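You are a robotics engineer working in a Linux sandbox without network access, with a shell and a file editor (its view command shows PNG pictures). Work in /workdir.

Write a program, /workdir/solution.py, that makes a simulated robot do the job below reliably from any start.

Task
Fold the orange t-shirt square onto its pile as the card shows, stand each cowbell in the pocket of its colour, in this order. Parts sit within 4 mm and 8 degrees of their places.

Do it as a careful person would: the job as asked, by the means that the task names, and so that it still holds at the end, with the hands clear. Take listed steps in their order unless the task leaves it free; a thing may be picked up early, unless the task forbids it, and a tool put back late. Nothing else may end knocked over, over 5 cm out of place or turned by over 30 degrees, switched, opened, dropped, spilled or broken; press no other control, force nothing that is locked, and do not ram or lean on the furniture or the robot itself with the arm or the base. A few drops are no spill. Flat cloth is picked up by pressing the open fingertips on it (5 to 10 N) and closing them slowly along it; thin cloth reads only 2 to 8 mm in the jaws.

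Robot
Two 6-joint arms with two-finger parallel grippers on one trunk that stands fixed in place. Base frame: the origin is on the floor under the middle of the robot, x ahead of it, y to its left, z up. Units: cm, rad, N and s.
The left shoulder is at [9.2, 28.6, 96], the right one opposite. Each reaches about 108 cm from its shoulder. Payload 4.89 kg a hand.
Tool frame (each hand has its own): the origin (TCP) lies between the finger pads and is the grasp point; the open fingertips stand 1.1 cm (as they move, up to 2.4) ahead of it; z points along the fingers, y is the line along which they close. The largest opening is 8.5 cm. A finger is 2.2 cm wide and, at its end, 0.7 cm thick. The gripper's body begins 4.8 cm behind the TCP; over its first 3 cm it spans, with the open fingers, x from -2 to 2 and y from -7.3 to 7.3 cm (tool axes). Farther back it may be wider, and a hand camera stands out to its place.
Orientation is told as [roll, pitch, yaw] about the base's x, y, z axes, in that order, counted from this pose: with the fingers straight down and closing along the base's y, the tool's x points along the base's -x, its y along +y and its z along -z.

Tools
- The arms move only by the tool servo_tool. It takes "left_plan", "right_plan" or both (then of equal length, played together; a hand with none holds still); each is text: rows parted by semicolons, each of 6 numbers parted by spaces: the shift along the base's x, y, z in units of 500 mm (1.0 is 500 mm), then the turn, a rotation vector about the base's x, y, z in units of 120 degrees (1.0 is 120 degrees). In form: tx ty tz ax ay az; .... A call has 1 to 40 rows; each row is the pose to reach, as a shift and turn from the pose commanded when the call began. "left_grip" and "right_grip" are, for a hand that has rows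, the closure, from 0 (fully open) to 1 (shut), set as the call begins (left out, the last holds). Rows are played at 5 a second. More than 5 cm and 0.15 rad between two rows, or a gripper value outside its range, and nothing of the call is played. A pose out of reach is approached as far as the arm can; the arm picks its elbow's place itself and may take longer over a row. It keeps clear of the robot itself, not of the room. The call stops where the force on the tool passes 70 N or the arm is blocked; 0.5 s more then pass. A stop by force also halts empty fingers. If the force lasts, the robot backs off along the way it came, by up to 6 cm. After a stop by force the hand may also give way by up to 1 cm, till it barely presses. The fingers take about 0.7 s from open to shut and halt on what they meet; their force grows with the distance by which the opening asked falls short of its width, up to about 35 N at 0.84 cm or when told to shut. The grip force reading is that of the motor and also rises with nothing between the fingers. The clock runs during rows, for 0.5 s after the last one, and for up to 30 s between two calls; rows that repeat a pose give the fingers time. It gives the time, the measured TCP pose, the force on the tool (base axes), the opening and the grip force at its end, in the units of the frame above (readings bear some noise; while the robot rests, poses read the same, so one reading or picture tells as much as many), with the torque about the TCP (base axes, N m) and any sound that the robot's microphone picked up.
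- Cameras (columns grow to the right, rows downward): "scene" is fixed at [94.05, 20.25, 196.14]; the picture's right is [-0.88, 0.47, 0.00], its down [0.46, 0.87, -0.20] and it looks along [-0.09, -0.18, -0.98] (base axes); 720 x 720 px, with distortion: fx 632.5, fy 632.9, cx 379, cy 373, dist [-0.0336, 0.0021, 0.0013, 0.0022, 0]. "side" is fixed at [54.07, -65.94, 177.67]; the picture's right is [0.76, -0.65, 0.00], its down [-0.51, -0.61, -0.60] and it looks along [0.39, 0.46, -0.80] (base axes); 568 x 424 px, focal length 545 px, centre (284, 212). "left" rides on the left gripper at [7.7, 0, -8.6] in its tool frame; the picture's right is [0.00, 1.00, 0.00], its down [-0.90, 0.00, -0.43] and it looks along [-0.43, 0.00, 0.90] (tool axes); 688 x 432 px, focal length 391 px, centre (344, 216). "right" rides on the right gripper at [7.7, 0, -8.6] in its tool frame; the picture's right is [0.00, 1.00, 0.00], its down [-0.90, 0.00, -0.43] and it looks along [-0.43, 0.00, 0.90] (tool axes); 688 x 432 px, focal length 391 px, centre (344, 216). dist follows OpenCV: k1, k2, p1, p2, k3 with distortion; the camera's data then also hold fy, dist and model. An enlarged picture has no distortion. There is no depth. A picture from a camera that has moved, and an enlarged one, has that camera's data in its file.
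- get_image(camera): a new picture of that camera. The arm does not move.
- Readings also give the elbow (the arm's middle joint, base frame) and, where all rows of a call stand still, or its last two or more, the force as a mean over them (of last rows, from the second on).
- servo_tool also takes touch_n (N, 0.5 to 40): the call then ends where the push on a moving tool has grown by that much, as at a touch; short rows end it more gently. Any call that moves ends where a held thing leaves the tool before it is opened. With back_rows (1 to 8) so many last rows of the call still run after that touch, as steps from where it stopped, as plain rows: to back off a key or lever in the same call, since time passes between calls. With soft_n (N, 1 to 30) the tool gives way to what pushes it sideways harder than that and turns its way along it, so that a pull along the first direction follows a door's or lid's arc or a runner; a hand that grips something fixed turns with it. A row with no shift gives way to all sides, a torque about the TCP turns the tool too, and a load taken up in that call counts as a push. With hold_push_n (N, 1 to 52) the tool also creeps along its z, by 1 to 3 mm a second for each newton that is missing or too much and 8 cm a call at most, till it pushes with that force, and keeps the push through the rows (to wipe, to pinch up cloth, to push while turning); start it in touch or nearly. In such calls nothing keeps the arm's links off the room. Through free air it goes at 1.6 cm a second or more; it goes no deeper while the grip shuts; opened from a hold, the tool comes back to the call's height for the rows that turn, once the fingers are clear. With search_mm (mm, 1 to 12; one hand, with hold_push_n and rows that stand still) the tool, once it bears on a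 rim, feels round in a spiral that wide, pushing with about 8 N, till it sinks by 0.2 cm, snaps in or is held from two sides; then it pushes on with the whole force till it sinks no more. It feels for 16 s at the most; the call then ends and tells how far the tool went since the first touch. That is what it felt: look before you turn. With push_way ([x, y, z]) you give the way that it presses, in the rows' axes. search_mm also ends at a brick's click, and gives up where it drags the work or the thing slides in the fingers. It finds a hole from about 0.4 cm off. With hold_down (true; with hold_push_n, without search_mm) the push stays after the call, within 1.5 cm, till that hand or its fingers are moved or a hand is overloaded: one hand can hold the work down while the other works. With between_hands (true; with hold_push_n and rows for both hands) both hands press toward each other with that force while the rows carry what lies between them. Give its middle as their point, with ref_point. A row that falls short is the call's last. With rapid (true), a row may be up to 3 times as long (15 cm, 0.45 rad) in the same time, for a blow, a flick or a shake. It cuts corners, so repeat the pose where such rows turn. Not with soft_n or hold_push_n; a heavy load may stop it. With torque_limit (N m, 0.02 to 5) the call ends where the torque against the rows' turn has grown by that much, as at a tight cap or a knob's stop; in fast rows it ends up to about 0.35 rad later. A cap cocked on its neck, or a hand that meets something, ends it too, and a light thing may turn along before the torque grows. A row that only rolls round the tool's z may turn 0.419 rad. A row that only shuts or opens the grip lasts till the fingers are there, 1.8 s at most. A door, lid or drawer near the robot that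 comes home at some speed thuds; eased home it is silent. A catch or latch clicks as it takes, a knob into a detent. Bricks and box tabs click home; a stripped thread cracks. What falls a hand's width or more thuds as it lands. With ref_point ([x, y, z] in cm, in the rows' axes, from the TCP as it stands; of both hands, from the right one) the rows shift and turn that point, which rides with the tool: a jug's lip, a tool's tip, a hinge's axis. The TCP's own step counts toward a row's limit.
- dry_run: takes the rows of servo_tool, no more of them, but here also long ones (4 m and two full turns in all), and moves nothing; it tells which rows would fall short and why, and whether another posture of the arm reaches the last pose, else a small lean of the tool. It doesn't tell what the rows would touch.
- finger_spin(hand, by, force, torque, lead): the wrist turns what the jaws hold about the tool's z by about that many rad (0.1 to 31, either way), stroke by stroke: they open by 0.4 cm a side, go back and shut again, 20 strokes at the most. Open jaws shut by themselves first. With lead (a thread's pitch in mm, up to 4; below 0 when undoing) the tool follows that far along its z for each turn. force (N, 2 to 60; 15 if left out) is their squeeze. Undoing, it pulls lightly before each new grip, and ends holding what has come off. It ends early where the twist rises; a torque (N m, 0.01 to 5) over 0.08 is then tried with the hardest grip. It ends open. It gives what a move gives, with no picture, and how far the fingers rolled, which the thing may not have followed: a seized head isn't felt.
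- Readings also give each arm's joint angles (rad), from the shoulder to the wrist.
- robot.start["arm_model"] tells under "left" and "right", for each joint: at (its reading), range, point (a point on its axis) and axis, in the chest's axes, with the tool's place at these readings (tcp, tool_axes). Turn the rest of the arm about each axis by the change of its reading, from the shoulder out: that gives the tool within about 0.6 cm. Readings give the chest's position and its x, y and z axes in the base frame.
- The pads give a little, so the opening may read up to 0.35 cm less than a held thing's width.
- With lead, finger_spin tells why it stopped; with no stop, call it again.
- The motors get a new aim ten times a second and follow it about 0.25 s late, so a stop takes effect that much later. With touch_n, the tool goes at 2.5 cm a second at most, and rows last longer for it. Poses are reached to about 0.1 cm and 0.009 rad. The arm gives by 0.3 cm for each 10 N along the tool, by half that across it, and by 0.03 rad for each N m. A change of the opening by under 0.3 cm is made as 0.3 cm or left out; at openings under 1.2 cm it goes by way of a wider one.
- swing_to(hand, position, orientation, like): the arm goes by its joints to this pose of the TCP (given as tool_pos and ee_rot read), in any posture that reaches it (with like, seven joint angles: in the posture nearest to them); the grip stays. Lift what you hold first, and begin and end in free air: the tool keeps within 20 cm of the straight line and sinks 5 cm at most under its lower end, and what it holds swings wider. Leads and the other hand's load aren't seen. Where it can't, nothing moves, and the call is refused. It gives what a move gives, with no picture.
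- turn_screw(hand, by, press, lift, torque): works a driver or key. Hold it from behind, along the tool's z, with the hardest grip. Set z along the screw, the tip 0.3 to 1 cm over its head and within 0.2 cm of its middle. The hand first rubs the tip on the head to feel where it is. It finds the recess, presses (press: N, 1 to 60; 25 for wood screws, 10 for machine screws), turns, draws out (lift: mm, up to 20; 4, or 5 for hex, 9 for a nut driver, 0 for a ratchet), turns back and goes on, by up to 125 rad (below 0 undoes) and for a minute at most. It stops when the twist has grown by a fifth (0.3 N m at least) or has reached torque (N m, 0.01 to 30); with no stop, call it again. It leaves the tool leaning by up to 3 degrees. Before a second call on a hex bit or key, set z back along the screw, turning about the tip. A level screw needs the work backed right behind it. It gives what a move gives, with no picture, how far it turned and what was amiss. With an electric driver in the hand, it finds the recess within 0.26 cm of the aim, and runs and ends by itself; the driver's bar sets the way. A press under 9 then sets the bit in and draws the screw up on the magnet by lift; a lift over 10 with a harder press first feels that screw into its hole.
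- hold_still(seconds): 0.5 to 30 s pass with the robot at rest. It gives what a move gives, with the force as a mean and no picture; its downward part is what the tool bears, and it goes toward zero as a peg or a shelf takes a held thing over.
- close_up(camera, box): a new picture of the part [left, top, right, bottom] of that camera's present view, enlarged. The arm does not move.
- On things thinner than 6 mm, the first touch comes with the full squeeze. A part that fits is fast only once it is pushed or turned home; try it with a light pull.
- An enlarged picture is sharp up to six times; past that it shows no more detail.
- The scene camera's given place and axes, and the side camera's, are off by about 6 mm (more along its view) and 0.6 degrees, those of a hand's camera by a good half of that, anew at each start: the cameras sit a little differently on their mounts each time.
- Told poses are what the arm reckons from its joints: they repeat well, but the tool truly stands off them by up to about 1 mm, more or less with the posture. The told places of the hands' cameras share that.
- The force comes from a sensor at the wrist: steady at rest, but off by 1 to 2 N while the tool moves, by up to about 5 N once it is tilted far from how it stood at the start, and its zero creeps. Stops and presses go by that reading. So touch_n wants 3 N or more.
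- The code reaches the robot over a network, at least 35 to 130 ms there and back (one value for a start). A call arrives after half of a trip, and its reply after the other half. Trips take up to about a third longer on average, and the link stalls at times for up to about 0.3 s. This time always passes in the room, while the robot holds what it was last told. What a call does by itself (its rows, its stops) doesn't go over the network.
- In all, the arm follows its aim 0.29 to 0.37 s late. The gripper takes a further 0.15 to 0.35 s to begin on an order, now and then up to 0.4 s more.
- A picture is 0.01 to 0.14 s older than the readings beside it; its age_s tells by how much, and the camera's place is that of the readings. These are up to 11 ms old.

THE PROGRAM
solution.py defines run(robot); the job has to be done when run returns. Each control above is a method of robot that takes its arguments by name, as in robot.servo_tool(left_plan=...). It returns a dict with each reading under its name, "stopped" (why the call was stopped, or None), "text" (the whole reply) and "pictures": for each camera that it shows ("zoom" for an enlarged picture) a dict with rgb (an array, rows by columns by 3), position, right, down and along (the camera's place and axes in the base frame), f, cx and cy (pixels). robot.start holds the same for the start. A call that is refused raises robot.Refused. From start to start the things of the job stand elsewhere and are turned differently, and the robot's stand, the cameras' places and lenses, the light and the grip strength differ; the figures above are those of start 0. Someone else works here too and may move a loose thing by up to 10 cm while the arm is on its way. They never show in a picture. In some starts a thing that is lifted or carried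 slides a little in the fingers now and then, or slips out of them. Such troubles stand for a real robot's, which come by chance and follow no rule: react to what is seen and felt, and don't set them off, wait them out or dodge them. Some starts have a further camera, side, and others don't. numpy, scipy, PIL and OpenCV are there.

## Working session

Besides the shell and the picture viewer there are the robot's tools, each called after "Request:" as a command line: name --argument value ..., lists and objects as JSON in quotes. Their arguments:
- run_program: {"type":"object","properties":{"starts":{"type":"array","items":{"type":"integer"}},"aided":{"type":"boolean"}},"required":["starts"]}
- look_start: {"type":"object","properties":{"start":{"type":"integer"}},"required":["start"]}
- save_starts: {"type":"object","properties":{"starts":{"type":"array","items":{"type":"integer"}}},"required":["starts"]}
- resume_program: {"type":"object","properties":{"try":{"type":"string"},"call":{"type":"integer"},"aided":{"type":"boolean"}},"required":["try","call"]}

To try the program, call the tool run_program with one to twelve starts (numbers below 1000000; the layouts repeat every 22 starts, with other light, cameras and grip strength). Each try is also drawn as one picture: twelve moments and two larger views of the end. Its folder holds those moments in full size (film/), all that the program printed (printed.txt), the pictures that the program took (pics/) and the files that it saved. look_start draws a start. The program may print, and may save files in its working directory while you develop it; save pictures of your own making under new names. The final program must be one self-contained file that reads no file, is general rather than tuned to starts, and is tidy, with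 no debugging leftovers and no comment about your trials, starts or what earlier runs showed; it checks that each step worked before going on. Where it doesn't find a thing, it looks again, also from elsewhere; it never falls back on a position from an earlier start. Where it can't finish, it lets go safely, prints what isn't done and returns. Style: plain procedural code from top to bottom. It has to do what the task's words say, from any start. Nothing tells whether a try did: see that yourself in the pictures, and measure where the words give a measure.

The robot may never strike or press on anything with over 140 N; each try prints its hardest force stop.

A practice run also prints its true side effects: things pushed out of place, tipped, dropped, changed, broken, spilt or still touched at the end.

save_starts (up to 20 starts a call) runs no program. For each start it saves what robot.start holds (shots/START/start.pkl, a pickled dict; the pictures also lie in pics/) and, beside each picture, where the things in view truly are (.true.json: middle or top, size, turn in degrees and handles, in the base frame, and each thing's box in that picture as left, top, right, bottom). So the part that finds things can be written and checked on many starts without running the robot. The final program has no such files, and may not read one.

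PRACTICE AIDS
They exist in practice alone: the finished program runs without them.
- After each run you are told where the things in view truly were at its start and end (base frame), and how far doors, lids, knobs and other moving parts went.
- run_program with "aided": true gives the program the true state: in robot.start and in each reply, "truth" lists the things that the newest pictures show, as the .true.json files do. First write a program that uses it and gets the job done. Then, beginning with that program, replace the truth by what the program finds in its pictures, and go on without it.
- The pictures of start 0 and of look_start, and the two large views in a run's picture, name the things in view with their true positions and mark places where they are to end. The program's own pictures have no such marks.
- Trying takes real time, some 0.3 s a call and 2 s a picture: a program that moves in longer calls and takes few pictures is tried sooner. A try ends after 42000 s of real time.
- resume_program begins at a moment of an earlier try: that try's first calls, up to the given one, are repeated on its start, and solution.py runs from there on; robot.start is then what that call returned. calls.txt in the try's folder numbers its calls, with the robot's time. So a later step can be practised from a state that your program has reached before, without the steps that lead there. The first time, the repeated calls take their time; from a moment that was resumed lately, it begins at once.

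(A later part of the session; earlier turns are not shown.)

```bash
cd /workdir && wc -l src/* && cat src/a_base.py
```

```text
   323 src/a_base.py
   220 src/b_see.py
   319 src/c_find.py
   430 src/d_things.py
   474 src/e_shirt.py
    67 src/f_run.py
    12 src/x_bells.py
    48 src/x_full.py
    54 src/x_log.py
    26 src/x_pile.py
    41 src/x_survey.py
    68 src/z_dev.py
  2082 total
"""Folds the orange t-shirt onto its pile, then stands each cowbell in its pocket.

All places are in the table's frame, in cm: the origin is the front left corner of
the top, x runs away from the robot, y to the left (so the table lies at y < 0) and
z up. Angles are in degrees. A pose is a pair of TCP position and rotation matrix.
"""
import itertools

import cv2
import numpy as np
from scipy.spatial.transform import Rotation

HANDS = ("left", "right")
SIDE = {"left": 1.0, "right": -1.0}
UP = np.array([0.0, 0.0, 1.0])
FINGERS_DOWN = np.diag([-1.0, 1.0, -1.0])
CAMERA_MOUNT = np.array([7.7, 0.0, -8.6])
OPEN = 8.5
TRAVEL_HEIGHT = 17.0
# Balls that cover the gripper's body, its fingers and the camera: x, y, z in the tool's frame, and radius.
GRIPPER_BALLS = np.array([(0, 4.7, -5.5, 2.6), (0, -4.7, -5.5, 2.6), (0, 3, 0, 1.8), (0, -3, 0, 1.8), (7.7, 0, -9.5, 2.8)])

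TABLE_TOP = 74.0
TABLE_DEPTH, TABLE_WIDTH, TABLE_RIM = 68.0, 123.0, 1.8
BOARD_HALF = np.array([3.32, 13.5])
POCKET_PITCH, POCKET_FLOOR, POCKET_RIM = 5.4, 1.8, 2.4
FOLDED = np.array([22.0, 18.0])
PILE_HEIGHT = 4.1
COLOURS = ("gold", "silver", "red", "green", "blue")

# Colours as (log red/green, log blue/green), counted from those of the table top.
CHROMA = {"gold": (0.45, -1.25), "silver": (0.20, -0.15), "red": (1.40, -0.27), "green": (-0.55, -0.70),
          "blue": (-0.38, 0.48), "cloth": (0.82, -0.70), "wood": (0.52, -0.58)}

# What the program knows: the robot, its last reply, the table's frame, the commanded
# poses, each camera's corrections and the places of the things.
state = {}


class Trouble(Exception):
    """A step has failed in a way that the program cannot mend."""


# ---------------------------------------------------------------- geometry

def heading(angle):
    return np.array([np.cos(np.radians(angle)), np.sin(np.radians(angle))])


def bearing(vector):
    return np.degrees(np.arctan2(vector[1], vector[0]))


def wrap(angle, period=360.0):
    return (angle + period / 2) % period - period / 2


def unit(vector):
    return vector / max(np.linalg.norm(vector), 1e-9)


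def about_z(angle):
    cos, sin = heading(angle)
    return np.array([[cos, -sin, 0.0], [sin, cos, 0.0], [0.0, 0.0, 1.0]])


def leaning(angle, toward):
    """The rotation that swings fingers pointing down by this angle toward a bearing."""
    axis = np.array([*heading(toward - 90), 0.0])
    return Rotation.from_rotvec(axis * np.radians(angle)).as_matrix()


def grip_turn(yaw, lean=0.0):
    """Fingers closing across the bearing yaw and leaning toward it, so both tips stay level."""
    return leaning(lean, yaw) @ about_z(yaw) @ FINGERS_DOWN


def tips_ahead(width):
    """How far the fingertips stand ahead of the TCP at this opening."""
    return np.sqrt(32.5 - (width / 2 - 0.6) ** 2) - 3.27


def tips_at(place, height, turn, width=0.0):
    """The pose that has the fingertips at this place and height."""
    return np.array([place[0], place[1], height]) - turn[:, 2] * tips_ahead(width), turn


def tips_of(pose, width=0.0):
    return pose[0] + pose[1][:, 2] * tips_ahead(width)


def shifted(pose, shift):
    return pose[0] + shift, pose[1]


def carried(pose, start, end):
    """Where a pose gets to when it rides along from the pose start to the pose end."""
    turn = end[1] @ start[1].T
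    return end[0] + turn @ (pose[0] - start[0]), turn @ pose[1]


def lean_of(turn):
    return np.degrees(np.arccos(np.clip(-turn[2, 2], -1, 1)))


def angle_between(pose, other):
    return np.degrees(Rotation.from_matrix(pose[1] @ other[1].T).magnitude())


def pieces(corners, closed=False, length=0.3):
    """A line through these corners, cut into short pieces."""
    corners = np.array([*corners, *corners[:closed]], float)
    run = np.concatenate([[0], np.cumsum(np.linalg.norm(np.diff(corners, axis=0), axis=1))])
    marks = np.linspace(0, run[-1], int(run[-1] / length) + 2)
    points = np.stack([np.interp(marks, run, corners[:, i]) for i in range(3)], 1)
    return np.stack([points[:-1], points[1:]], 1)


def to_segment(points, start, end):
    """Distance of each point from a line segment."""
    along = end - start
    share = np.clip((points - start) @ along / max(along @ along, 1e-9), 0, 1)
    return np.linalg.norm(points - start - share[..., None] * along, axis=-1)


def to_rectangle(points, middle, yaw, half):
    """Distance of each point from a rectangle; negative inside."""
    local = np.abs((points - middle) @ np.stack([heading(yaw), heading(yaw + 90)], 1)) - half
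    return np.linalg.norm(np.maximum(local, 0), axis=-1) + np.minimum(local.max(-1), 0)


# ---------------------------------------------------------------- the arms

def posture(hand, pose):
    """The reach to spare (cm), the wrist's roll and the arm's bearing at a pose."""
    position, turn = pose
    wrist = position - 24.2 * turn[:, 2] - state["shoulder"][hand]
    arm = bearing(wrist) + SIDE[hand] * np.degrees(np.arcsin(min(1, 13.4 / np.hypot(*wrist[:2]))))
    link = unit(np.cross(turn[:, 2], [*heading(arm + 90), 0]))
    joint = wrist - 10 * link
    spare = 81.65 - np.hypot(joint[:2] @ heading(arm), joint[2])
    return spare, bearing([-turn[:, 0] @ link, -turn[:, 1] @ link]), arm


def reaches(hand, pose, margin=1.0):
    spare, roll, _ = posture(hand, pose)
    return spare > margin and abs(roll) < 168


def within_reach(hand, pose):
    """The pose, leaned about the fingertips toward the arm's longest stretch as far as its length demands."""
    tips = tips_of(pose)
    stretched = leaning(60, bearing(tips - state["shoulder"][hand])) @ -UP
    axis = unit(np.cross(pose[1][:, 2], stretched))
    for angle in np.arange(0, np.arccos(min(1.0, pose[1][:, 2] @ stretched)) + 0.01, 0.035):
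        leaned = tips_at(tips, tips[2], Rotation.from_rotvec(axis * angle).as_matrix() @ pose[1])
        if posture(hand, leaned)[0] > 0.8:
            break
    return leaned


def extra_lean(hand, pose):
    return angle_between(pose, within_reach(hand, pose))


def arm_balls(hand, pose):
    """Balls that cover an arm from the elbow to the fingertips."""
    position, turn = pose
    shoulder, left = state["shoulder"][hand], np.array([*heading(posture(hand, pose)[2] + 90), 0])
    wrist = position - 24.2 * turn[:, 2]
    joint = wrist - 10 * unit(np.cross(turn[:, 2], left))
    chord = joint + 12.7 * SIDE[hand] * left - shoulder
    elbow = shoulder + chord / 2 + unit(np.cross(chord, left)) * np.sqrt(max(0, 40.85 ** 2 - chord @ chord / 4))
    links = pieces([elbow, shoulder + chord, joint, wrist, position - 8 * turn[:, 2]], length=2.0)[:, 1]
    return np.vstack([[(*elbow - inward * SIDE[hand] * left, 6.0) for inward in (0, 7, 14)], np.insert(links, 3, 4.5, 1),
                      np.column_stack([position + GRIPPER_BALLS[:, :3] @ turn.T, GRIPPER_BALLS[:, 3]])])


def arms_apart(poses):
    """The gap between the two arms when the hands have these poses."""
    left, right = (arm_balls(hand, poses[hand]) for hand in HANDS)
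    return (np.linalg.norm(left[:, None, :3] - right[:, :3], axis=-1) - left[:, 3:] - right[:, 3]).min()


def least_gap(stations):
    return min(arms_apart({hand: within_reach(hand, station[hand]) for hand in HANDS}) for station in stations)


def unrolled(hand, pose):
    """A pose as position, lean vector and a yaw that is continuous over the wrist's range."""
    lean, toward = lean_of(pose[1]), bearing(pose[1][:, 2])
    yaw = bearing((leaning(lean, toward).T @ pose[1] @ FINGERS_DOWN)[:, 0])
    _, roll, arm = posture(hand, pose)
    return np.array([*pose[0], *(lean * heading(toward)), arm + roll + wrap(yaw - arm - roll)])


def rolled(numbers):
    lean = numbers[3:5]
    return numbers[:3], leaning(np.linalg.norm(lean), bearing(lean)) @ about_z(numbers[5]) @ FINGERS_DOWN


def measured(hand):
    reply = state["reply"]
    turn = Rotation.from_euler("xyz", reply[hand + "_ee_rot"]).as_matrix() @ FINGERS_DOWN
    return state["axes"].T @ (reply[hand + "_tool_pos"] - state["origin"]), state["axes"].T @ turn


def opening(hand):
    return state["reply"][hand + "_gripper_width"]


def push_up(hand):
    return state["reply"][hand + "_contact_force"][2]


def tension():
    """How hard what both hands hold pulls them toward each other."""
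    apart = state["axes"] @ unit(state["aim"]["left"][0] - state["aim"]["right"][0])
    return np.subtract(state["reply"]["right_contact_force"], state["reply"]["left_contact_force"]) @ apart / 2


def play(rows, widths=None, **options):
    """Plays poses row by row, for one hand or both. Tells whether they ran to their end."""
    for hand, width in (widths or {}).items():
        options[hand + "_grip"] = float(np.clip(1 - width / OPEN, 0, 1))
    for first in range(0, len(next(iter(rows.values()))), 40):
        for hand, poses in rows.items():
            position, turn = state["aim"][hand]
            options[hand + "_plan"] = "; ".join(
                " ".join("%.5f" % value for value in (
                    *state["axes"] @ (p - position) / 50,
                    *state["axes"] @ Rotation.from_matrix(r @ turn.T).as_rotvec() / np.radians(120)))
                for p, r in poses[first:first + 40])
            state["aim"][hand] = poses[first:first + 40][-1]
        reply = state["reply"] = state["robot"].servo_tool(**options)
        astray = any(np.linalg.norm(measured(hand)[0] - state["aim"][hand][0]) > 1.5 for hand in rows)
        if reply["stopped"] or astray or "hold_push_n" in options:
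            state["aim"].update({hand: measured(hand) for hand in rows})
            if reply["stopped"] or (astray and "hold_push_n" not in options):
                return False
    return True


def rows_through(stations, step):
    """Rows from the commanded poses through stations; each station holds a pose for each moving hand."""
    rows = {hand: [] for hand in stations[0]}
    here = {hand: unrolled(hand, state["aim"][hand]) for hand in rows}
    for station in stations:
        there = {hand: unrolled(hand, within_reach(hand, station[hand])) for hand in rows}
        gaps = [there[hand] - here[hand] for hand in rows]
        count = int(np.ceil(max(0.5, *(np.linalg.norm(gap[:3]) / step for gap in gaps),
                                *((np.linalg.norm(gap[3:5]) + abs(gap[5])) / 8.3 for gap in gaps))))
        for hand, gap in zip(rows, gaps):
            rows[hand] += [rolled(here[hand] + gap * (k + 1) / count) for k in range(count)]
        here = there
    return rows


def move_through(stations, widths=None, step=4.5, hold=0, **options):
    """Takes one hand or both through stations, and holds the last one for so many rows."""
    return play({hand: poses + poses[-1:] * hold for hand, poses in rows_through(stations, step).items()}, widths, **options)


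def move(hand, poses, **options):
    return move_through([{hand: pose} for pose in poses], **options)


def set_fingers(widths, rows=2):
    return play({hand: [state["aim"][hand]] * rows for hand in widths}, widths)


def raised(pose, height=TRAVEL_HEIGHT):
    return shifted(pose, UP * max(0.0, height - tips_of(pose)[2]))


def backed(pose, distance):
    return shifted(pose, -pose[1][:, 2] * distance)


def resting(hand):
    """A pose in front of the hand's own shoulder, clear of the other arm."""
    forward = bearing(state["axes"][0])
    return tips_at(state["shoulder"][hand][:2] + 44 * heading(forward + 12 * SIDE[hand]), 27, grip_turn(forward))


def nearer_hand(place):
    return min(HANDS, key=lambda hand: np.linalg.norm(place - state["shoulder"][hand][:2]) - 6 * SIDE[hand])


def safe_route(start, end):
    """The stations between two pairs of poses that keep the arms apart: none, by turns, or drawn back toward rest."""
    def drawn_back(poses):
        return {hand: shifted(pose, 16 * unit(resting(hand)[0] - pose[0])) for hand, pose in poses.items()}

    def gap(route):
        rows = rows_through([start, *route, end], 3.0)
        return min(arms_apart(dict(zip(rows, pair))) for pair in zip(*rows.values()))

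    rest = {hand: resting(hand) for hand in HANDS}
    routes = ([], [drawn_back(start)], [drawn_back(end)], *([dict(start, **{hand: end[hand]})] for hand in HANDS),
              [drawn_back(start), drawn_back(end)], *([dict(start, **{hand: rest[hand]}), dict(end, **{hand: rest[hand]})] for hand in HANDS), [rest])
    enough = min(5.0, arms_apart(state["aim"]) - 0.5, arms_apart(end) - 0.5)
    for route in routes:
        if gap(route) > enough:
            return route
    return max(routes, key=gap)


def travel(goals, widths=None, hold=1):
    """Takes empty hands to poses: up, across above all things, and down. A hand with no goal goes to rest."""
    goals = {hand: goals.get(hand, resting(hand)) for hand in HANDS}
    for detour, height in (([], TRAVEL_HEIGHT), ([{hand: resting(hand) for hand in HANDS}], TRAVEL_HEIGHT - 6)):
        start = {hand: raised(pose) for hand, pose in state["aim"].items()}
        end = {hand: within_reach(hand, raised(pose, height)) for hand, pose in goals.items()}
        if widths and min(tips_of(pose)[2] for pose in state["aim"].values()) < 7:
            move_through([start])
        if move_through([start, *(detour or safe_route(start, end)), end, goals], widths, hold=hold):
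            # A stop or a push leaves the robot's own aim a little off the one kept here; in free air the reading tells it.
            for hand in HANDS:
                if np.linalg.norm(measured(hand)[0] - state["aim"][hand][0]) > 0.25:
                    state["aim"][hand] = measured(hand)
            return
    raise Trouble("an arm cannot get to where it is needed")
```

```bash
cd /workdir && cat src/e_shirt.py | head -520
```

```text
# ---------------------------------------------------------------- pinching cloth

def level_grips(hand, tips, turn):
    """Ways to get the fingertips to a place, the cheapest first: leaned so that both stay about level, swung round if need be."""
    level, outward = bearing(np.cross(turn[:, 1], UP)), bearing(tips - state["shoulder"][hand])
    ways = []
    for swing, lean, tilt in itertools.product(range(-75, 76, 15), range(-72, 73, 6), (0, 6)):
        option = leaning(tilt, outward) @ about_z(swing) @ leaning(lean, level) @ turn
        if lean_of(option) < 50 and reaches(hand, tips_at(tips, tips[2], option), 1.3):
            ways.append((abs(swing) + abs(lean) / 2 + 3 * tilt + max(0, lean_of(option) - max(25, lean_of(turn))), option))
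    return sorted(ways, key=lambda way: way[0])[:40]


def pinch_poses(grasps, widths):
    """The poses nearest to the wished-for grasps that the arms reach without meeting each other, or None."""
    choices = itertools.product(*(level_grips(hand, *grasp) for hand, grasp in grasps.items()))
    for choice in sorted(choices, key=lambda ways: sum(way[0] for way in ways)):
        poses = {hand: tips_at(tips, tips[2] + 0.011 * lean_of(turn), turn, widths[hand])
                 for (hand, (tips, _)), (_, turn) in zip(grasps.items(), choice)}
        if least_gap([poses, {hand: raised(pose, 11) for hand, pose in poses.items()}]) > 3.1:
            return poses
    return None


def pinch(grasps, widths):
    """Presses open fingertips on the cloth and shuts them. A grasp is the point on the cloth and the hand's turn."""
    widths = dict(zip(grasps, widths))
    poses = pinch_poses(grasps, widths)
    if poses is None:
        raise Trouble("the shirt lies out of reach")
    travel({hand: shifted(pose, UP * 6) for hand, pose in poses.items()}, widths, hold=2)
    free = {hand: push_up(hand) for hand in poses}
    move_through([{hand: shifted(pose, UP * 1.5) for hand, pose in poses.items()}, poses], step=3, hold=2)
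    for last in (False, False, False, True):
        lack = {hand: 7.0 - (push_up(hand) - free[hand]) for hand in poses}
        poses = {hand: shifted(pose, -UP * 0.03 * lack[hand]) for hand, pose in poses.items()}
        if last or max(lack.values()) < 5.5:
            break
        move_through([poses], hold=2)
    play({hand: [backed(pose, (tips_ahead(0) - tips_ahead(widths[hand])) * share) for share in (0.25, 0.5, 0.75, 1)]
          for hand, pose in poses.items()}, dict.fromkeys(poses, 0.0))
    if max(opening(hand) for hand in poses) > 0.9:
        set_fingers(dict.fromkeys(poses, 0.0))
    if holds_cloth(poses):
        return True
    let_go(poses)
    return False


def holds_cloth(hands):
    return min(opening(hand) for hand in hands) >= 0.1


def let_go(hands, width=3.0):
    """Opens the fingers a little and draws them off the cloth."""
    play({hand: [shifted(state["aim"][hand], UP * 0.06 * row) for row in (1, 2, 3)] for hand in hands}, dict.fromkeys(hands, width))
    move_through([{hand: shifted(backed(state["aim"][hand], 4), UP * rise) for hand in hands} for rise in (2, 8)])


def draw_cloth(stations, step, hold=1):
    """Carries the held cloth through stations. If it is lost on the way, the hands take the rest back and let go."""
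    start = {hand: state["aim"][hand] for hand in stations[0]}
    if move_through(stations, step=step, hold=hold) and holds_cloth(start):
        return True
    passed = np.argmin([sum(np.linalg.norm(station[hand][0] - state["aim"][hand][0]) for hand in start) for station in stations])
    move_through([*stations[:passed][::-1], {hand: shifted(pose, UP) for hand, pose in start.items()}], step=step)
    let_go(start)
    return False


def fold_over(ends, flips, step=3.0, flatness=0.5):
    """Carries the held cloth in an arch to these points and lets go. The hands tip over with it, as far as they have room."""
    def arch(hand, flip):
        start, turn = tips_of(state["aim"][hand]), state["aim"][hand][1]
        way = ends[hand] - start
        while flip > 0 and lean_of(leaning(flip, bearing(-way)) @ turn) > 48:
            flip -= 3
        return [tips_at(start + way * share, start[2] + way[2] * share + 0.3 * (1 - share)
                        + 0.35 * np.linalg.norm(way) * abs(np.sin(np.pi * share)) ** flatness, leaning(flip * share, bearing(-way)) @ turn)
                for share in (0.04, 0.12, 0.25, 0.5, 0.75, 0.88, 0.96, 1.0)]

    options = [[dict(zip(ends, pair)) for pair in zip(*map(arch, ends, np.multiply(flips, shares)))]
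               for shares in ((1, 1), (1, 0.5), (0.5, 1), (1, 0), (0, 1), (0, 0))]
    if not draw_cloth(max(options, key=lambda stations: min(4.0, least_gap(stations[3:]))), step):
        return False
    let_go(ends)
    return True


def press_and_slide(place, shift, height, force):
    """Presses one hand's open fingertips on cloth of about this height and slides it along the table."""
    for lean, hand in itertools.product(range(0, 52, 3), HANDS[::-1]):
        outward = bearing(place + shift / 2 - state["shoulder"][hand][:2])
        start, turn = place - 2 * heading(outward), grip_turn(outward, lean)
        if all(reaches(hand, tips_at(end, height, turn, OPEN)) for end in (start, start + shift)):
            break
    else:
        raise Trouble("the cloth lies out of reach")
    travel({hand: tips_at(start, height + 3, turn, OPEN)}, {hand: OPEN})
    if not move(hand, [tips_at(start, 0, turn, OPEN)], step=0.5, touch_n=6):
        here = state["aim"][hand]
        slid = shifted(here, np.append(shift + 0.4 * unit(shift), 0))
        move(hand, [here] * 6 + [slid], step=1.8, hold=1, hold_push_n=force, push_way=[0, 0, -1])
    move(hand, [shifted(state["aim"][hand], UP * 8)], step=2)


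# ---------------------------------------------------------------- the folding frame
# The shirt is folded in a frame of its own, given as origin and axes: x runs in from the table's edge, and y along
# that edge from the shirt's middle toward its hem. The frame is a mirrored one where the hem lies to the right.

def hands_in(frame):
    """The hand on the hem's side and the hand on the collar's side."""
    return HANDS if np.linalg.det(frame[1]) > 0 else HANDS[::-1]


def table_point(frame, x, y, height=0.0):
    return frame[0] + frame[1] @ (x, y, height)


def placed(frame, pair):
    """A pair of poses in a folding frame, that on the hem's side first, as the hands' poses in the table's frame."""
    return {hand: (table_point(frame, *position), frame[1] @ turn * (1, np.linalg.det(frame[1]), 1))
            for hand, (position, turn) in zip(hands_in(frame), pair)}


def turned(yaw, forward=0.0, left=0.0):
    """Fingers closing across the bearing yaw, leaned to the left and then away from the table's edge."""
    return leaning(forward, 0) @ leaning(left, 90) @ grip_turn(yaw)


def look_at_shirt(frame, middle, half, height, distance=50):
    """The shirt's outline in a frame; it is sought from higher up and by the other hand if need be."""
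    middle = table_point(frame, *middle)[:2]
    hand = nearer_hand(middle)
    for hand, more in ((hand, 0), (hand, 8), (HANDS[hand == "left"], 4)):
        outline = shirt_outline(look(middle, distance + more, 12, bearing(frame[1][:, 0]), hand), middle, half + 2 * more, height)
        if outline is not None:
            return (outline - frame[0][:2]) @ frame[1][:2, :2]
    raise Trouble("the shirt cannot be found")


def check_size(outline, least, most, stage):
    size = np.ptp(outline, axis=0)
    if np.any(size < least) or np.any(size > most):
        raise Trouble("the shirt has not come to lie " + stage)


def edge_line(outline, axis, sign, low, high):
    """The straight line along one side of an outline, as its coordinate on an axis by the other coordinate."""
    marks = np.arange(low, high, 0.5)
    near = np.abs(outline[:, 1 - axis] - marks[:, None]) < 0.3
    kept = near.any(1)
    if kept.sum() < 6:
        raise Trouble("the shirt doesn't lie as it should")
    values = sign * np.where(near, sign * outline[:, axis], -np.inf).max(1)
    for _ in range(3):
        line = np.poly1d(np.polyfit(marks[kept], values[kept], 1))
        misses = np.abs(values - line(marks))
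        kept = misses < max(0.3, np.percentile(misses[kept], 85))
    return line


def extreme(outline, toward):
    """The middle of the part of an outline that lies farthest toward a bearing."""
    ahead = outline @ heading(toward)
    return outline[ahead > ahead.max() - 0.4].mean(0)


# ---------------------------------------------------------------- folding

TUNE = {"depth": 3.3, "over": 3.5, "tip": 40, "slack": 1.7, "first tip": 10, "collar": -0.5, "flap": 0.8, "side": 0.4}


def spread_shirt(frame):
    """Lifts the heap by a sleeve and the other shoulder, and draws it over the table's edge so that it lies open."""
    def both(x, height, half, forward, inward=10):
        return placed(frame, [tips_at((x, side * half), height, turned(-90 * side, forward, -inward * side)) for side in (1, -1)])

    for _ in range(5):
        middle = state["heap"].mean(0)
        heap = shirt_outline(look(middle, 38, 8, hand="right"), middle, 22, 0.8)
        if heap is None or np.linalg.norm(heap.mean(0) - middle) > 5:
            survey_cloth()
            continue
        sleeve, shoulder = heap_ends(heap)
        axis = bearing(shoulder - sleeve)
        grasps = {"left": ((*sleeve, 0.1) + about_z(axis) @ (2.2, -2.1, 0), grip_turn(axis - 3.5, 15)),
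                  "right": ((*shoulder, 0.15) + about_z(axis) @ (-1.3, 1.0, 0), grip_turn(axis + 138.5, 15))}
        if pinch_poses(grasps, dict.fromkeys(HANDS, 5.0)) is None:
            shift = table_point(frame, 12, -4)[:2] - heap.mean(0)
            press_and_slide(heap.mean(0), shift, 5.0, 8)
            state["heap"] = heap + shift
        elif pinch(grasps, (5.0, 5.0)) and draw_cloth([
                {hand: shifted(state["aim"][hand], UP * 18) for hand in HANDS}, both(8, 34, 22, 0, 20), both(-6, 32, 22, 0), both(-5, 24, 22, 0),
                both(12, 16, 22, 0), both(29, 11, 22, 20), both(29, 8, 21, 25), both(22, 1, 20, 25)], 4.2, 0):
            let_go(HANDS, 3.5)
            del state["heap"]
            return
    raise Trouble("the shirt cannot be picked up")


def lay_face_down(frame, front):
    """Lifts the shirt by one side, lays it face down along the table's edge and folds that side in, at x = front."""
    def held(pair):
        """A hand whose wrist would roll too far on the way holds the cloth the other way round."""
        return {hand: (position, turn @ about_z(180 * (abs(wrap(bearing(-frame[1][:, 1]) - bearing(frame[0] - state["shoulder"][hand]))) > 135)))
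                for hand, (position, turn) in placed(frame, pair).items()}

    def both(beyond, height, forward):
        """Both hands at this height; at beyond = 0 the crease lies in its place."""
        return held([tips_at((front + beyond - flap, 1 + half * side), height, turned(-90, forward)) for flap, side in zip(flaps, (1, -1))])

    for attempt in range(3):
        outline = look_at_shirt(frame, (18, 0), 30, 0.4)
        check_size(outline, (22, 38), (46, 54), "spread out")
        collar = outline[outline[:, 0] > outline[:, 0].max() - 2.5, 1]
        out = np.clip((collar.max() + collar.min()) / 2, -2, 2) + 15
        hem = extreme(outline[outline[:, 0] < outline[:, 0].min() + 9], 135) + (1.4 + 0.3 * attempt, -0.7 - 0.3 * attempt)
        shoulder = np.array([edge_line(outline, 0, 1, out - 3, out + 2)(out) - 1.8 - 0.4 * attempt, out])
        flaps, half = np.array([4.9, 3.5]) + TUNE["flap"], 19.5
        if not pinch(held([((*hem, 0.05), grip_turn(0, 33)), ((*shoulder, -0.05), grip_turn(0, 12))]), (3.5, 4.5)):
            continue
        stations = [{hand: shifted(state["aim"][hand], UP * 10) for hand in HANDS}]
        for share, height, spread in ((0.25, 23, 15), (0.6, 36, 16.5), (1.0, 44, 17)):
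            middle = (hem + shoulder) / 2 * (1 - share) + np.array([18, 1]) * share
            apart, turn = spread * heading(180 - 90 * share), grip_turn(-90 * share)
            stations.append(held([tips_at(middle + apart, height, leaning(25 * (1 - share), 0) @ turn),
                                  tips_at(middle - apart, height, leaning(20 * (1 - share), 45) @ turn)]))
        if not draw_cloth(stations + [both(15.6, 44, 0), both(37.6, 43, 55)], 4.1, 2):
            continue
        half += np.clip((4.0 - tension()) / 8, -1.3, 0.4)
        stations = [both(*station) for station in ((37.6, 43, 55), (38.6, 34.5, 55), (21.6, 17, 45), (4, 4, 45), (0, 1.3, 45))]
        ends = [table_point(frame, front + flaps[0], half - 0.3, 1.3), table_point(frame, front + flaps[1], 1 - half, 1.3)]
        if draw_cloth(stations, 4.1, 0) and fold_over(dict(zip(hands_in(frame), ends)), (85, 85), 2.0):
            return
    raise Trouble("the spread shirt cannot be picked up")


def fold_far_side(frame):
    """Folds the far side and its sleeve in, by the hem's corner and the sleeve's tip."""
    for attempt in range(3):
        outline = look_at_shirt(frame, (18, 0), 30, 0.4)
        check_size(outline, (25, 39), (40, 51), "face down with one side folded in")
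        collar, hem = outline[:, 1].min(), outline[:, 1].max()
        near = edge_line(outline, 0, -1, collar + 9, hem - 3)
        side = edge_line(outline, 0, 1, hem - 14, hem - 4.5)(hem - 2.5)
        hem = edge_line(outline, 1, 1, side - 13, side - 1.5)
        inset = 0.75 + 0.4 * attempt
        corner, tip = np.array([side - inset, hem(side - 1) - 1.3]), extreme(outline, 0) - (inset, 0)
        grasps = placed(frame, [((*corner, 0.0), grip_turn(-90)), ((*tip, -0.05), grip_turn(90))])
        if not pinch(grasps, (3.5, 3.5)):
            continue
        ends = {}
        for hand, place in zip(grasps, (corner, tip)):
            closing = frame[1][:, :2].T @ state["aim"][hand][1][:, 1]
            held = place - 1.75 * closing * np.sign(closing[0]) - (0.5 * abs(closing[1]), 0)
            x = 2 * (near(held[1]) + FOLDED[1] - 0.8) - held[0] - 0.6
            ends[hand] = table_point(frame, x, held[1] + (place is corner) * (hem(x) - hem(side - 1)) / 2, 1.4)
        if fold_over(ends, (45, 45)):
            return
    raise Trouble("the shirt's far side cannot be picked up")


def fold_in_half(frame):
    """Brings collar and hem together with the collar on top, which turns the print up."""
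    def strain(pair):
        """How badly the way to the hem suits the arms when the hands take the collar's corners in this order."""
        stations = [placed(frame, [tips_at((x, y + shift), 0, turn) for (x, y, _), turn in pair]) for shift in (0, 20, 40)]
        return max(extra_lean(hand, station[hand]) for station in stations for hand in HANDS) + 8 * max(0, 4 - least_gap(stations))

    for attempt in range(4):
        outline = look_at_shirt(frame, (13, 0), 28, 0.6, 46)
        check_size(outline, (14, 39), (24, 51), "in a strip")
        collar, hem = outline[:, 1].min(), outline[:, 1].max()
        near, far = edge_line(outline, 0, -1, collar + 9, hem - 3), edge_line(outline, 0, 1, collar + 16, hem - 3)
        middle, width = (near + far) / 2, 4.2 + 0.3 * attempt
        corners = [((x, outline[np.abs(outline[:, 0] - x) < 1.1, 1].min() - 0.7 + width / 2, 0.1), leaning(7, 90) @ grip_turn(0, lean))
                   for x, lean in ((far(collar + 3) - 1.9, 8), (near(collar + 3) + 2.6 + 0.3 * attempt, 38))]
        pair = min(corners, corners[::-1], key=strain)
        if not pinch(placed(frame, pair), (width, width)):
            continue
        ends = {}
        for hand, ((x, y, _), _) in zip(hands_in(frame), pair):
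            end = hem - TUNE["collar"] - (y + width / 2 - collar)
            ends[hand] = table_point(frame, x + middle(end) - middle(y), end, 2.4)
        if fold_over(ends, (42, 42), flatness=0.8):
            return
    raise Trouble("the shirt's collar cannot be picked up")


# ---------------------------------------------------------------- onto the pile

def find_pile():
    for distance in (42, 54):
        middle = state["pile"][0]
        pile = pile_rectangle(look(middle, distance, 8, hand="right"), middle, PILE_HEIGHT)
        if pile is not None:
            state["pile"] = pile
            if np.linalg.norm(pile[0] - middle) < 5:
                return
    if pile is None:
        raise Trouble("the pile cannot be found")


def fetch_pile(goal):
    for _ in range(3):
        if np.linalg.norm(goal - state["pile"][0]) < 1.5:
            return
        press_and_slide(state["pile"][0], goal - state["pile"][0], PILE_HEIGHT, 18)
        state["pile"] = goal, *state["pile"][1:]
        find_pile()
    if np.linalg.norm(goal - state["pile"][0]) > 4.0:
        raise Trouble("the pile does not slide to where it should")


def push_stroke(goal):
    """A hand and its poses for pushing the pile toward a goal, by the side that suits best, or None if none can be reached."""
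    middle, yaw, half = state["pile"]
    way = goal - middle
    for side in sorted((0, 90, -90), key=lambda side: abs(wrap(bearing(way) - yaw - side)) + 30 * (side == 0))[:2]:
        inward, (depth, breadth) = yaw + side, half[::-1] if side else half
        slant = np.clip(wrap(bearing(way) - inward), -28, 28)
        shift = way @ heading(inward + slant) * heading(inward + slant)
        aside = np.clip(depth * np.tan(np.radians(slant)), 6 - breadth, breadth - 6)
        contact = middle - (depth + 1.5) * heading(inward) - aside * heading(inward + 90)
        places = [contact - 4 * heading(inward), contact, contact + shift, contact + shift - 3 * heading(inward)]
        for swing, lean, hand in itertools.product((0, 5), (38, 45), HANDS[::-1]):
            turn = leaning(swing, bearing(contact - state["shoulder"][hand][:2])) @ grip_turn(inward, lean)
            poses = [tips_at(place, 1.0 + 0.08 * swing, turn, OPEN) for place in places]
            if way @ heading(inward) > 1.0 and all(reaches(hand, pose, 0.8) for pose in poses):
                return hand, poses
    return None


def push_pile_back(goal):
    """Pushes the pile by the side of its lowest shirt, so that the loose one on top rides along undisturbed."""
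    for _ in range(4):
        stroke = push_stroke(goal)
        if stroke is None or np.linalg.norm(goal - state["pile"][0]) < 2.2:
            break
        hand, poses = stroke
        travel({hand: shifted(poses[0], UP * 3)}, {hand: OPEN})
        move(hand, poses, step=1.3)
        state["pile"] = state["pile"][0] + (poses[2][0] - poses[1][0])[:2], *state["pile"][1:]
        state["pile"] = rectangle_of(stack_outline(), state["pile"][1])[0], *state["pile"][1:]
    if np.linalg.norm(goal - state["pile"][0]) > 4.5:
        print("Not done: the pile is not back in its place.")


def holding(grips, lying, ahead, height, tip_over):
    """Both hands with the folded shirt. The grips are places and turns in the frame of a shirt that lies so."""
    middle, yaw = lying[:2]
    return {hand: tips_at(middle + about_z(yaw)[:2, :2] @ (place + (ahead, 0)), height, leaning(tip_over, yaw) @ about_z(yaw) @ turn)
            for hand, (place, turn) in grips.items()}


def way_to_pile(grips, packet, pile):
    """The stations that take the folded shirt up by its fold and round, and those that lay it on the pile, open end first."""
    length = packet[2][0] - np.mean([place[0] for place, _ in grips.values()])
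    clear, tip_over = PILE_HEIGHT + length + 2.5, TUNE["tip"]
    pile = pile[0] - TUNE["side"] * heading(pile[1] + 90), pile[1]
    lift = [holding(grips, packet, *station) for station in ((0, 3, 5), (2, 10, 0), (4, clear, 0))]
    for share in (0.25, 0.5, 0.75, 1.0):
        lying = packet[0] + (pile[0] - packet[0]) * share, packet[1] + wrap(pile[1] - packet[1]) * share
        lift.append(holding(grips, lying, 4 + (length + TUNE["over"] - 4) * share ** 2, clear, tip_over * share ** 2))
    lay = [holding(grips, pile, ahead, PILE_HEIGHT + height, tip_over) for ahead, height in (
        (length + TUNE["over"], length), (length + TUNE["over"] - 2, length - 3), (0.5 * length + 1, 0.5 * length - 0.5), (2.5, 3.2), (-TUNE["slack"], 1.9))]
    return lift, lay


def choose_grips(places, packet, pile):
    """The strain on the arms, and the grips at these places on the fold, for the hands' leans that suit the way best."""
    def stations(grips):
        lift, lay = way_to_pile(grips, packet, pile)
        return [holding(grips, packet, -2, 0.3, 8), *lift[2::2], lay[-1]]

    def strain(hand, grip):
        poses = [station[hand] for station in stations({hand: grip})]
        rolls = np.array([posture(hand, pose)[1] for pose in poses])
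        twisted = np.abs(rolls).max() > 160 or np.abs(np.diff(rolls)).max() > 120
        return 99 * twisted + sum(max(0, 1.5 - posture(hand, pose)[0]) for pose in poses) + lean_of(grip[1]) / 40

    options = []
    for hand, place in places.items():
        grips = [(place, leaning(lean, -90 * SIDE[hand]) @ grip_turn(yaw)) for lean in (-10, 0, 12, 24, 36) for yaw in (90, -90)]
        options.append([(strain(hand, grip), grip) for grip in grips])
    best = (np.inf,)
    for (left_strain, left), (right_strain, right) in sorted(itertools.product(*options), key=lambda pair: pair[0][0] + pair[1][0]):
        if left_strain + right_strain < best[0]:
            grips = {"left": left, "right": right}
            best = min(best, (left_strain + right_strain + 4 * max(0, 4.2 - least_gap(stations(grips))), grips), key=lambda way: way[0])
    return best


def pile_berth(packet):
    """The place to which the pile is slid, clear of the folded shirt, for both hands to reach it; and the strain on them there."""
    home, yaw, half = state["pile"]
    room = packet[0] - 2 * heading(packet[1]), packet[1], packet[2] + (3.2, 2.0)
    nearest = np.array([-1.5 - box(np.zeros(2), yaw, half, 0)[:, 0].min(), home[1]])
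    while to_rectangle(slab(nearest + (0, 0.5), yaw, half, 0)[:, :2], *room).min() > 0 and nearest[1] < packet[0][1]:
        nearest += (0, 0.5)
    places = {hand: np.array([3.3 - packet[2][0], (packet[2][1] - 2.2) * side]) for hand, side in SIDE.items()}
    berths = np.linspace(nearest, home, 9)
    strains = np.array([choose_grips(places, packet, (berth, yaw))[0] for berth in berths])
    return berths[strains < strains.min() + 0.4][-1], strains.min()


def see_packet(middle, yaw):
    """Notes the folded shirt's rectangle, and returns its outline in that: x points to the collar."""
    outline = look_at_shirt((np.zeros(3), np.eye(3)), middle, 20, 1.0, 42)
    middle, yaw, _ = state["packet"] = rectangle_of(outline, yaw)
    outline = (outline - middle) @ about_z(yaw)[:2, :2]
    check_size(outline, FOLDED - 4, FOLDED + 6, "folded in half")
    return outline


def lift_onto_pile():
    """Pinches the folded shirt at both ends of its fold, lifts it so that it hangs, and lays it on the pile."""
    for attempt in range(3):
        outline = see_packet(*state["packet"][:2])
        packet, depth = state["packet"], TUNE["depth"] + 0.5 * attempt
        fold = edge_line(outline, 0, -1, 3 - packet[2][1], packet[2][1] - 3)
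        places = {}
        for hand, side in SIDE.items():
            across = edge_line(outline, 1, side, fold(0) + 2, fold(0) + 9)(fold(0) + 3) - 2.2 * side
            places[hand] = np.array([fold(across) + depth, across])
        grips, width = choose_grips(places, packet, state["pile"])[1], depth + 0.8
        if pinch({hand: (tips_of(pose), pose[1]) for hand, pose in holding(grips, packet, -width / 2, 0.15, TUNE["first tip"]).items()}, (width, width)):
            lift, lay = way_to_pile(grips, packet, state["pile"])
            if draw_cloth(lift, 2.6, 3) and draw_cloth(lay, 1.6):
                let_go(HANDS)
                del state["packet"]
                return
    raise Trouble("the folded shirt cannot be lifted onto its pile")


def stack_outline():
    """The outline of the pile with the shirt on it."""
    middle = state["pile"][0]
    for distance in (42, 54):
        view = plan_view(look(middle, distance, 8, hand="right"), middle, 30, PILE_HEIGHT + 0.5, 5)
        parts = blobs(opened(cloth_mask(view), 7), 200 * 25)
        if parts:
            return outline_of(view, parts[0])
    raise Trouble("the pile cannot be found")


def overhang():
    """How far the shirt stands out beyond the pile's own edges: at the collar, the left, the fold and the right."""
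    middle, yaw, half = state["pile"]
    local = (stack_outline() - middle) @ about_z(yaw)[:2, :2]
    return np.concatenate([local.max(0) - half, -local.min(0) - half])


def put_on_pile(frame):
    """Fetches the pile to where both hands reach it, lays the folded shirt on it and pushes it back."""
    see_packet(table_point(frame, 12, 10)[:2], bearing(frame[1][:, 1]))
    find_pile()
    home = state["pile"][0]
    berth, strain = pile_berth(state["packet"])
    if strain > 5 and np.linalg.det(frame[1]) < 0:
        middle, yaw, half = state["packet"]
        place = table_point(frame, 13, -5)[:2]
        press_and_slide(middle - (half[0] - 6) * heading(yaw), place - middle, 3.0, 8)
        see_packet(place, yaw)
        berth = pile_berth(state["packet"])[0]
    fetch_pile(berth)
    lift_onto_pile()
    out = overhang().max()
    push_pile_back(home)
    if out > 2.5:
        print("Not done well: the shirt stands out over its pile by %.1f cm." % out)
```

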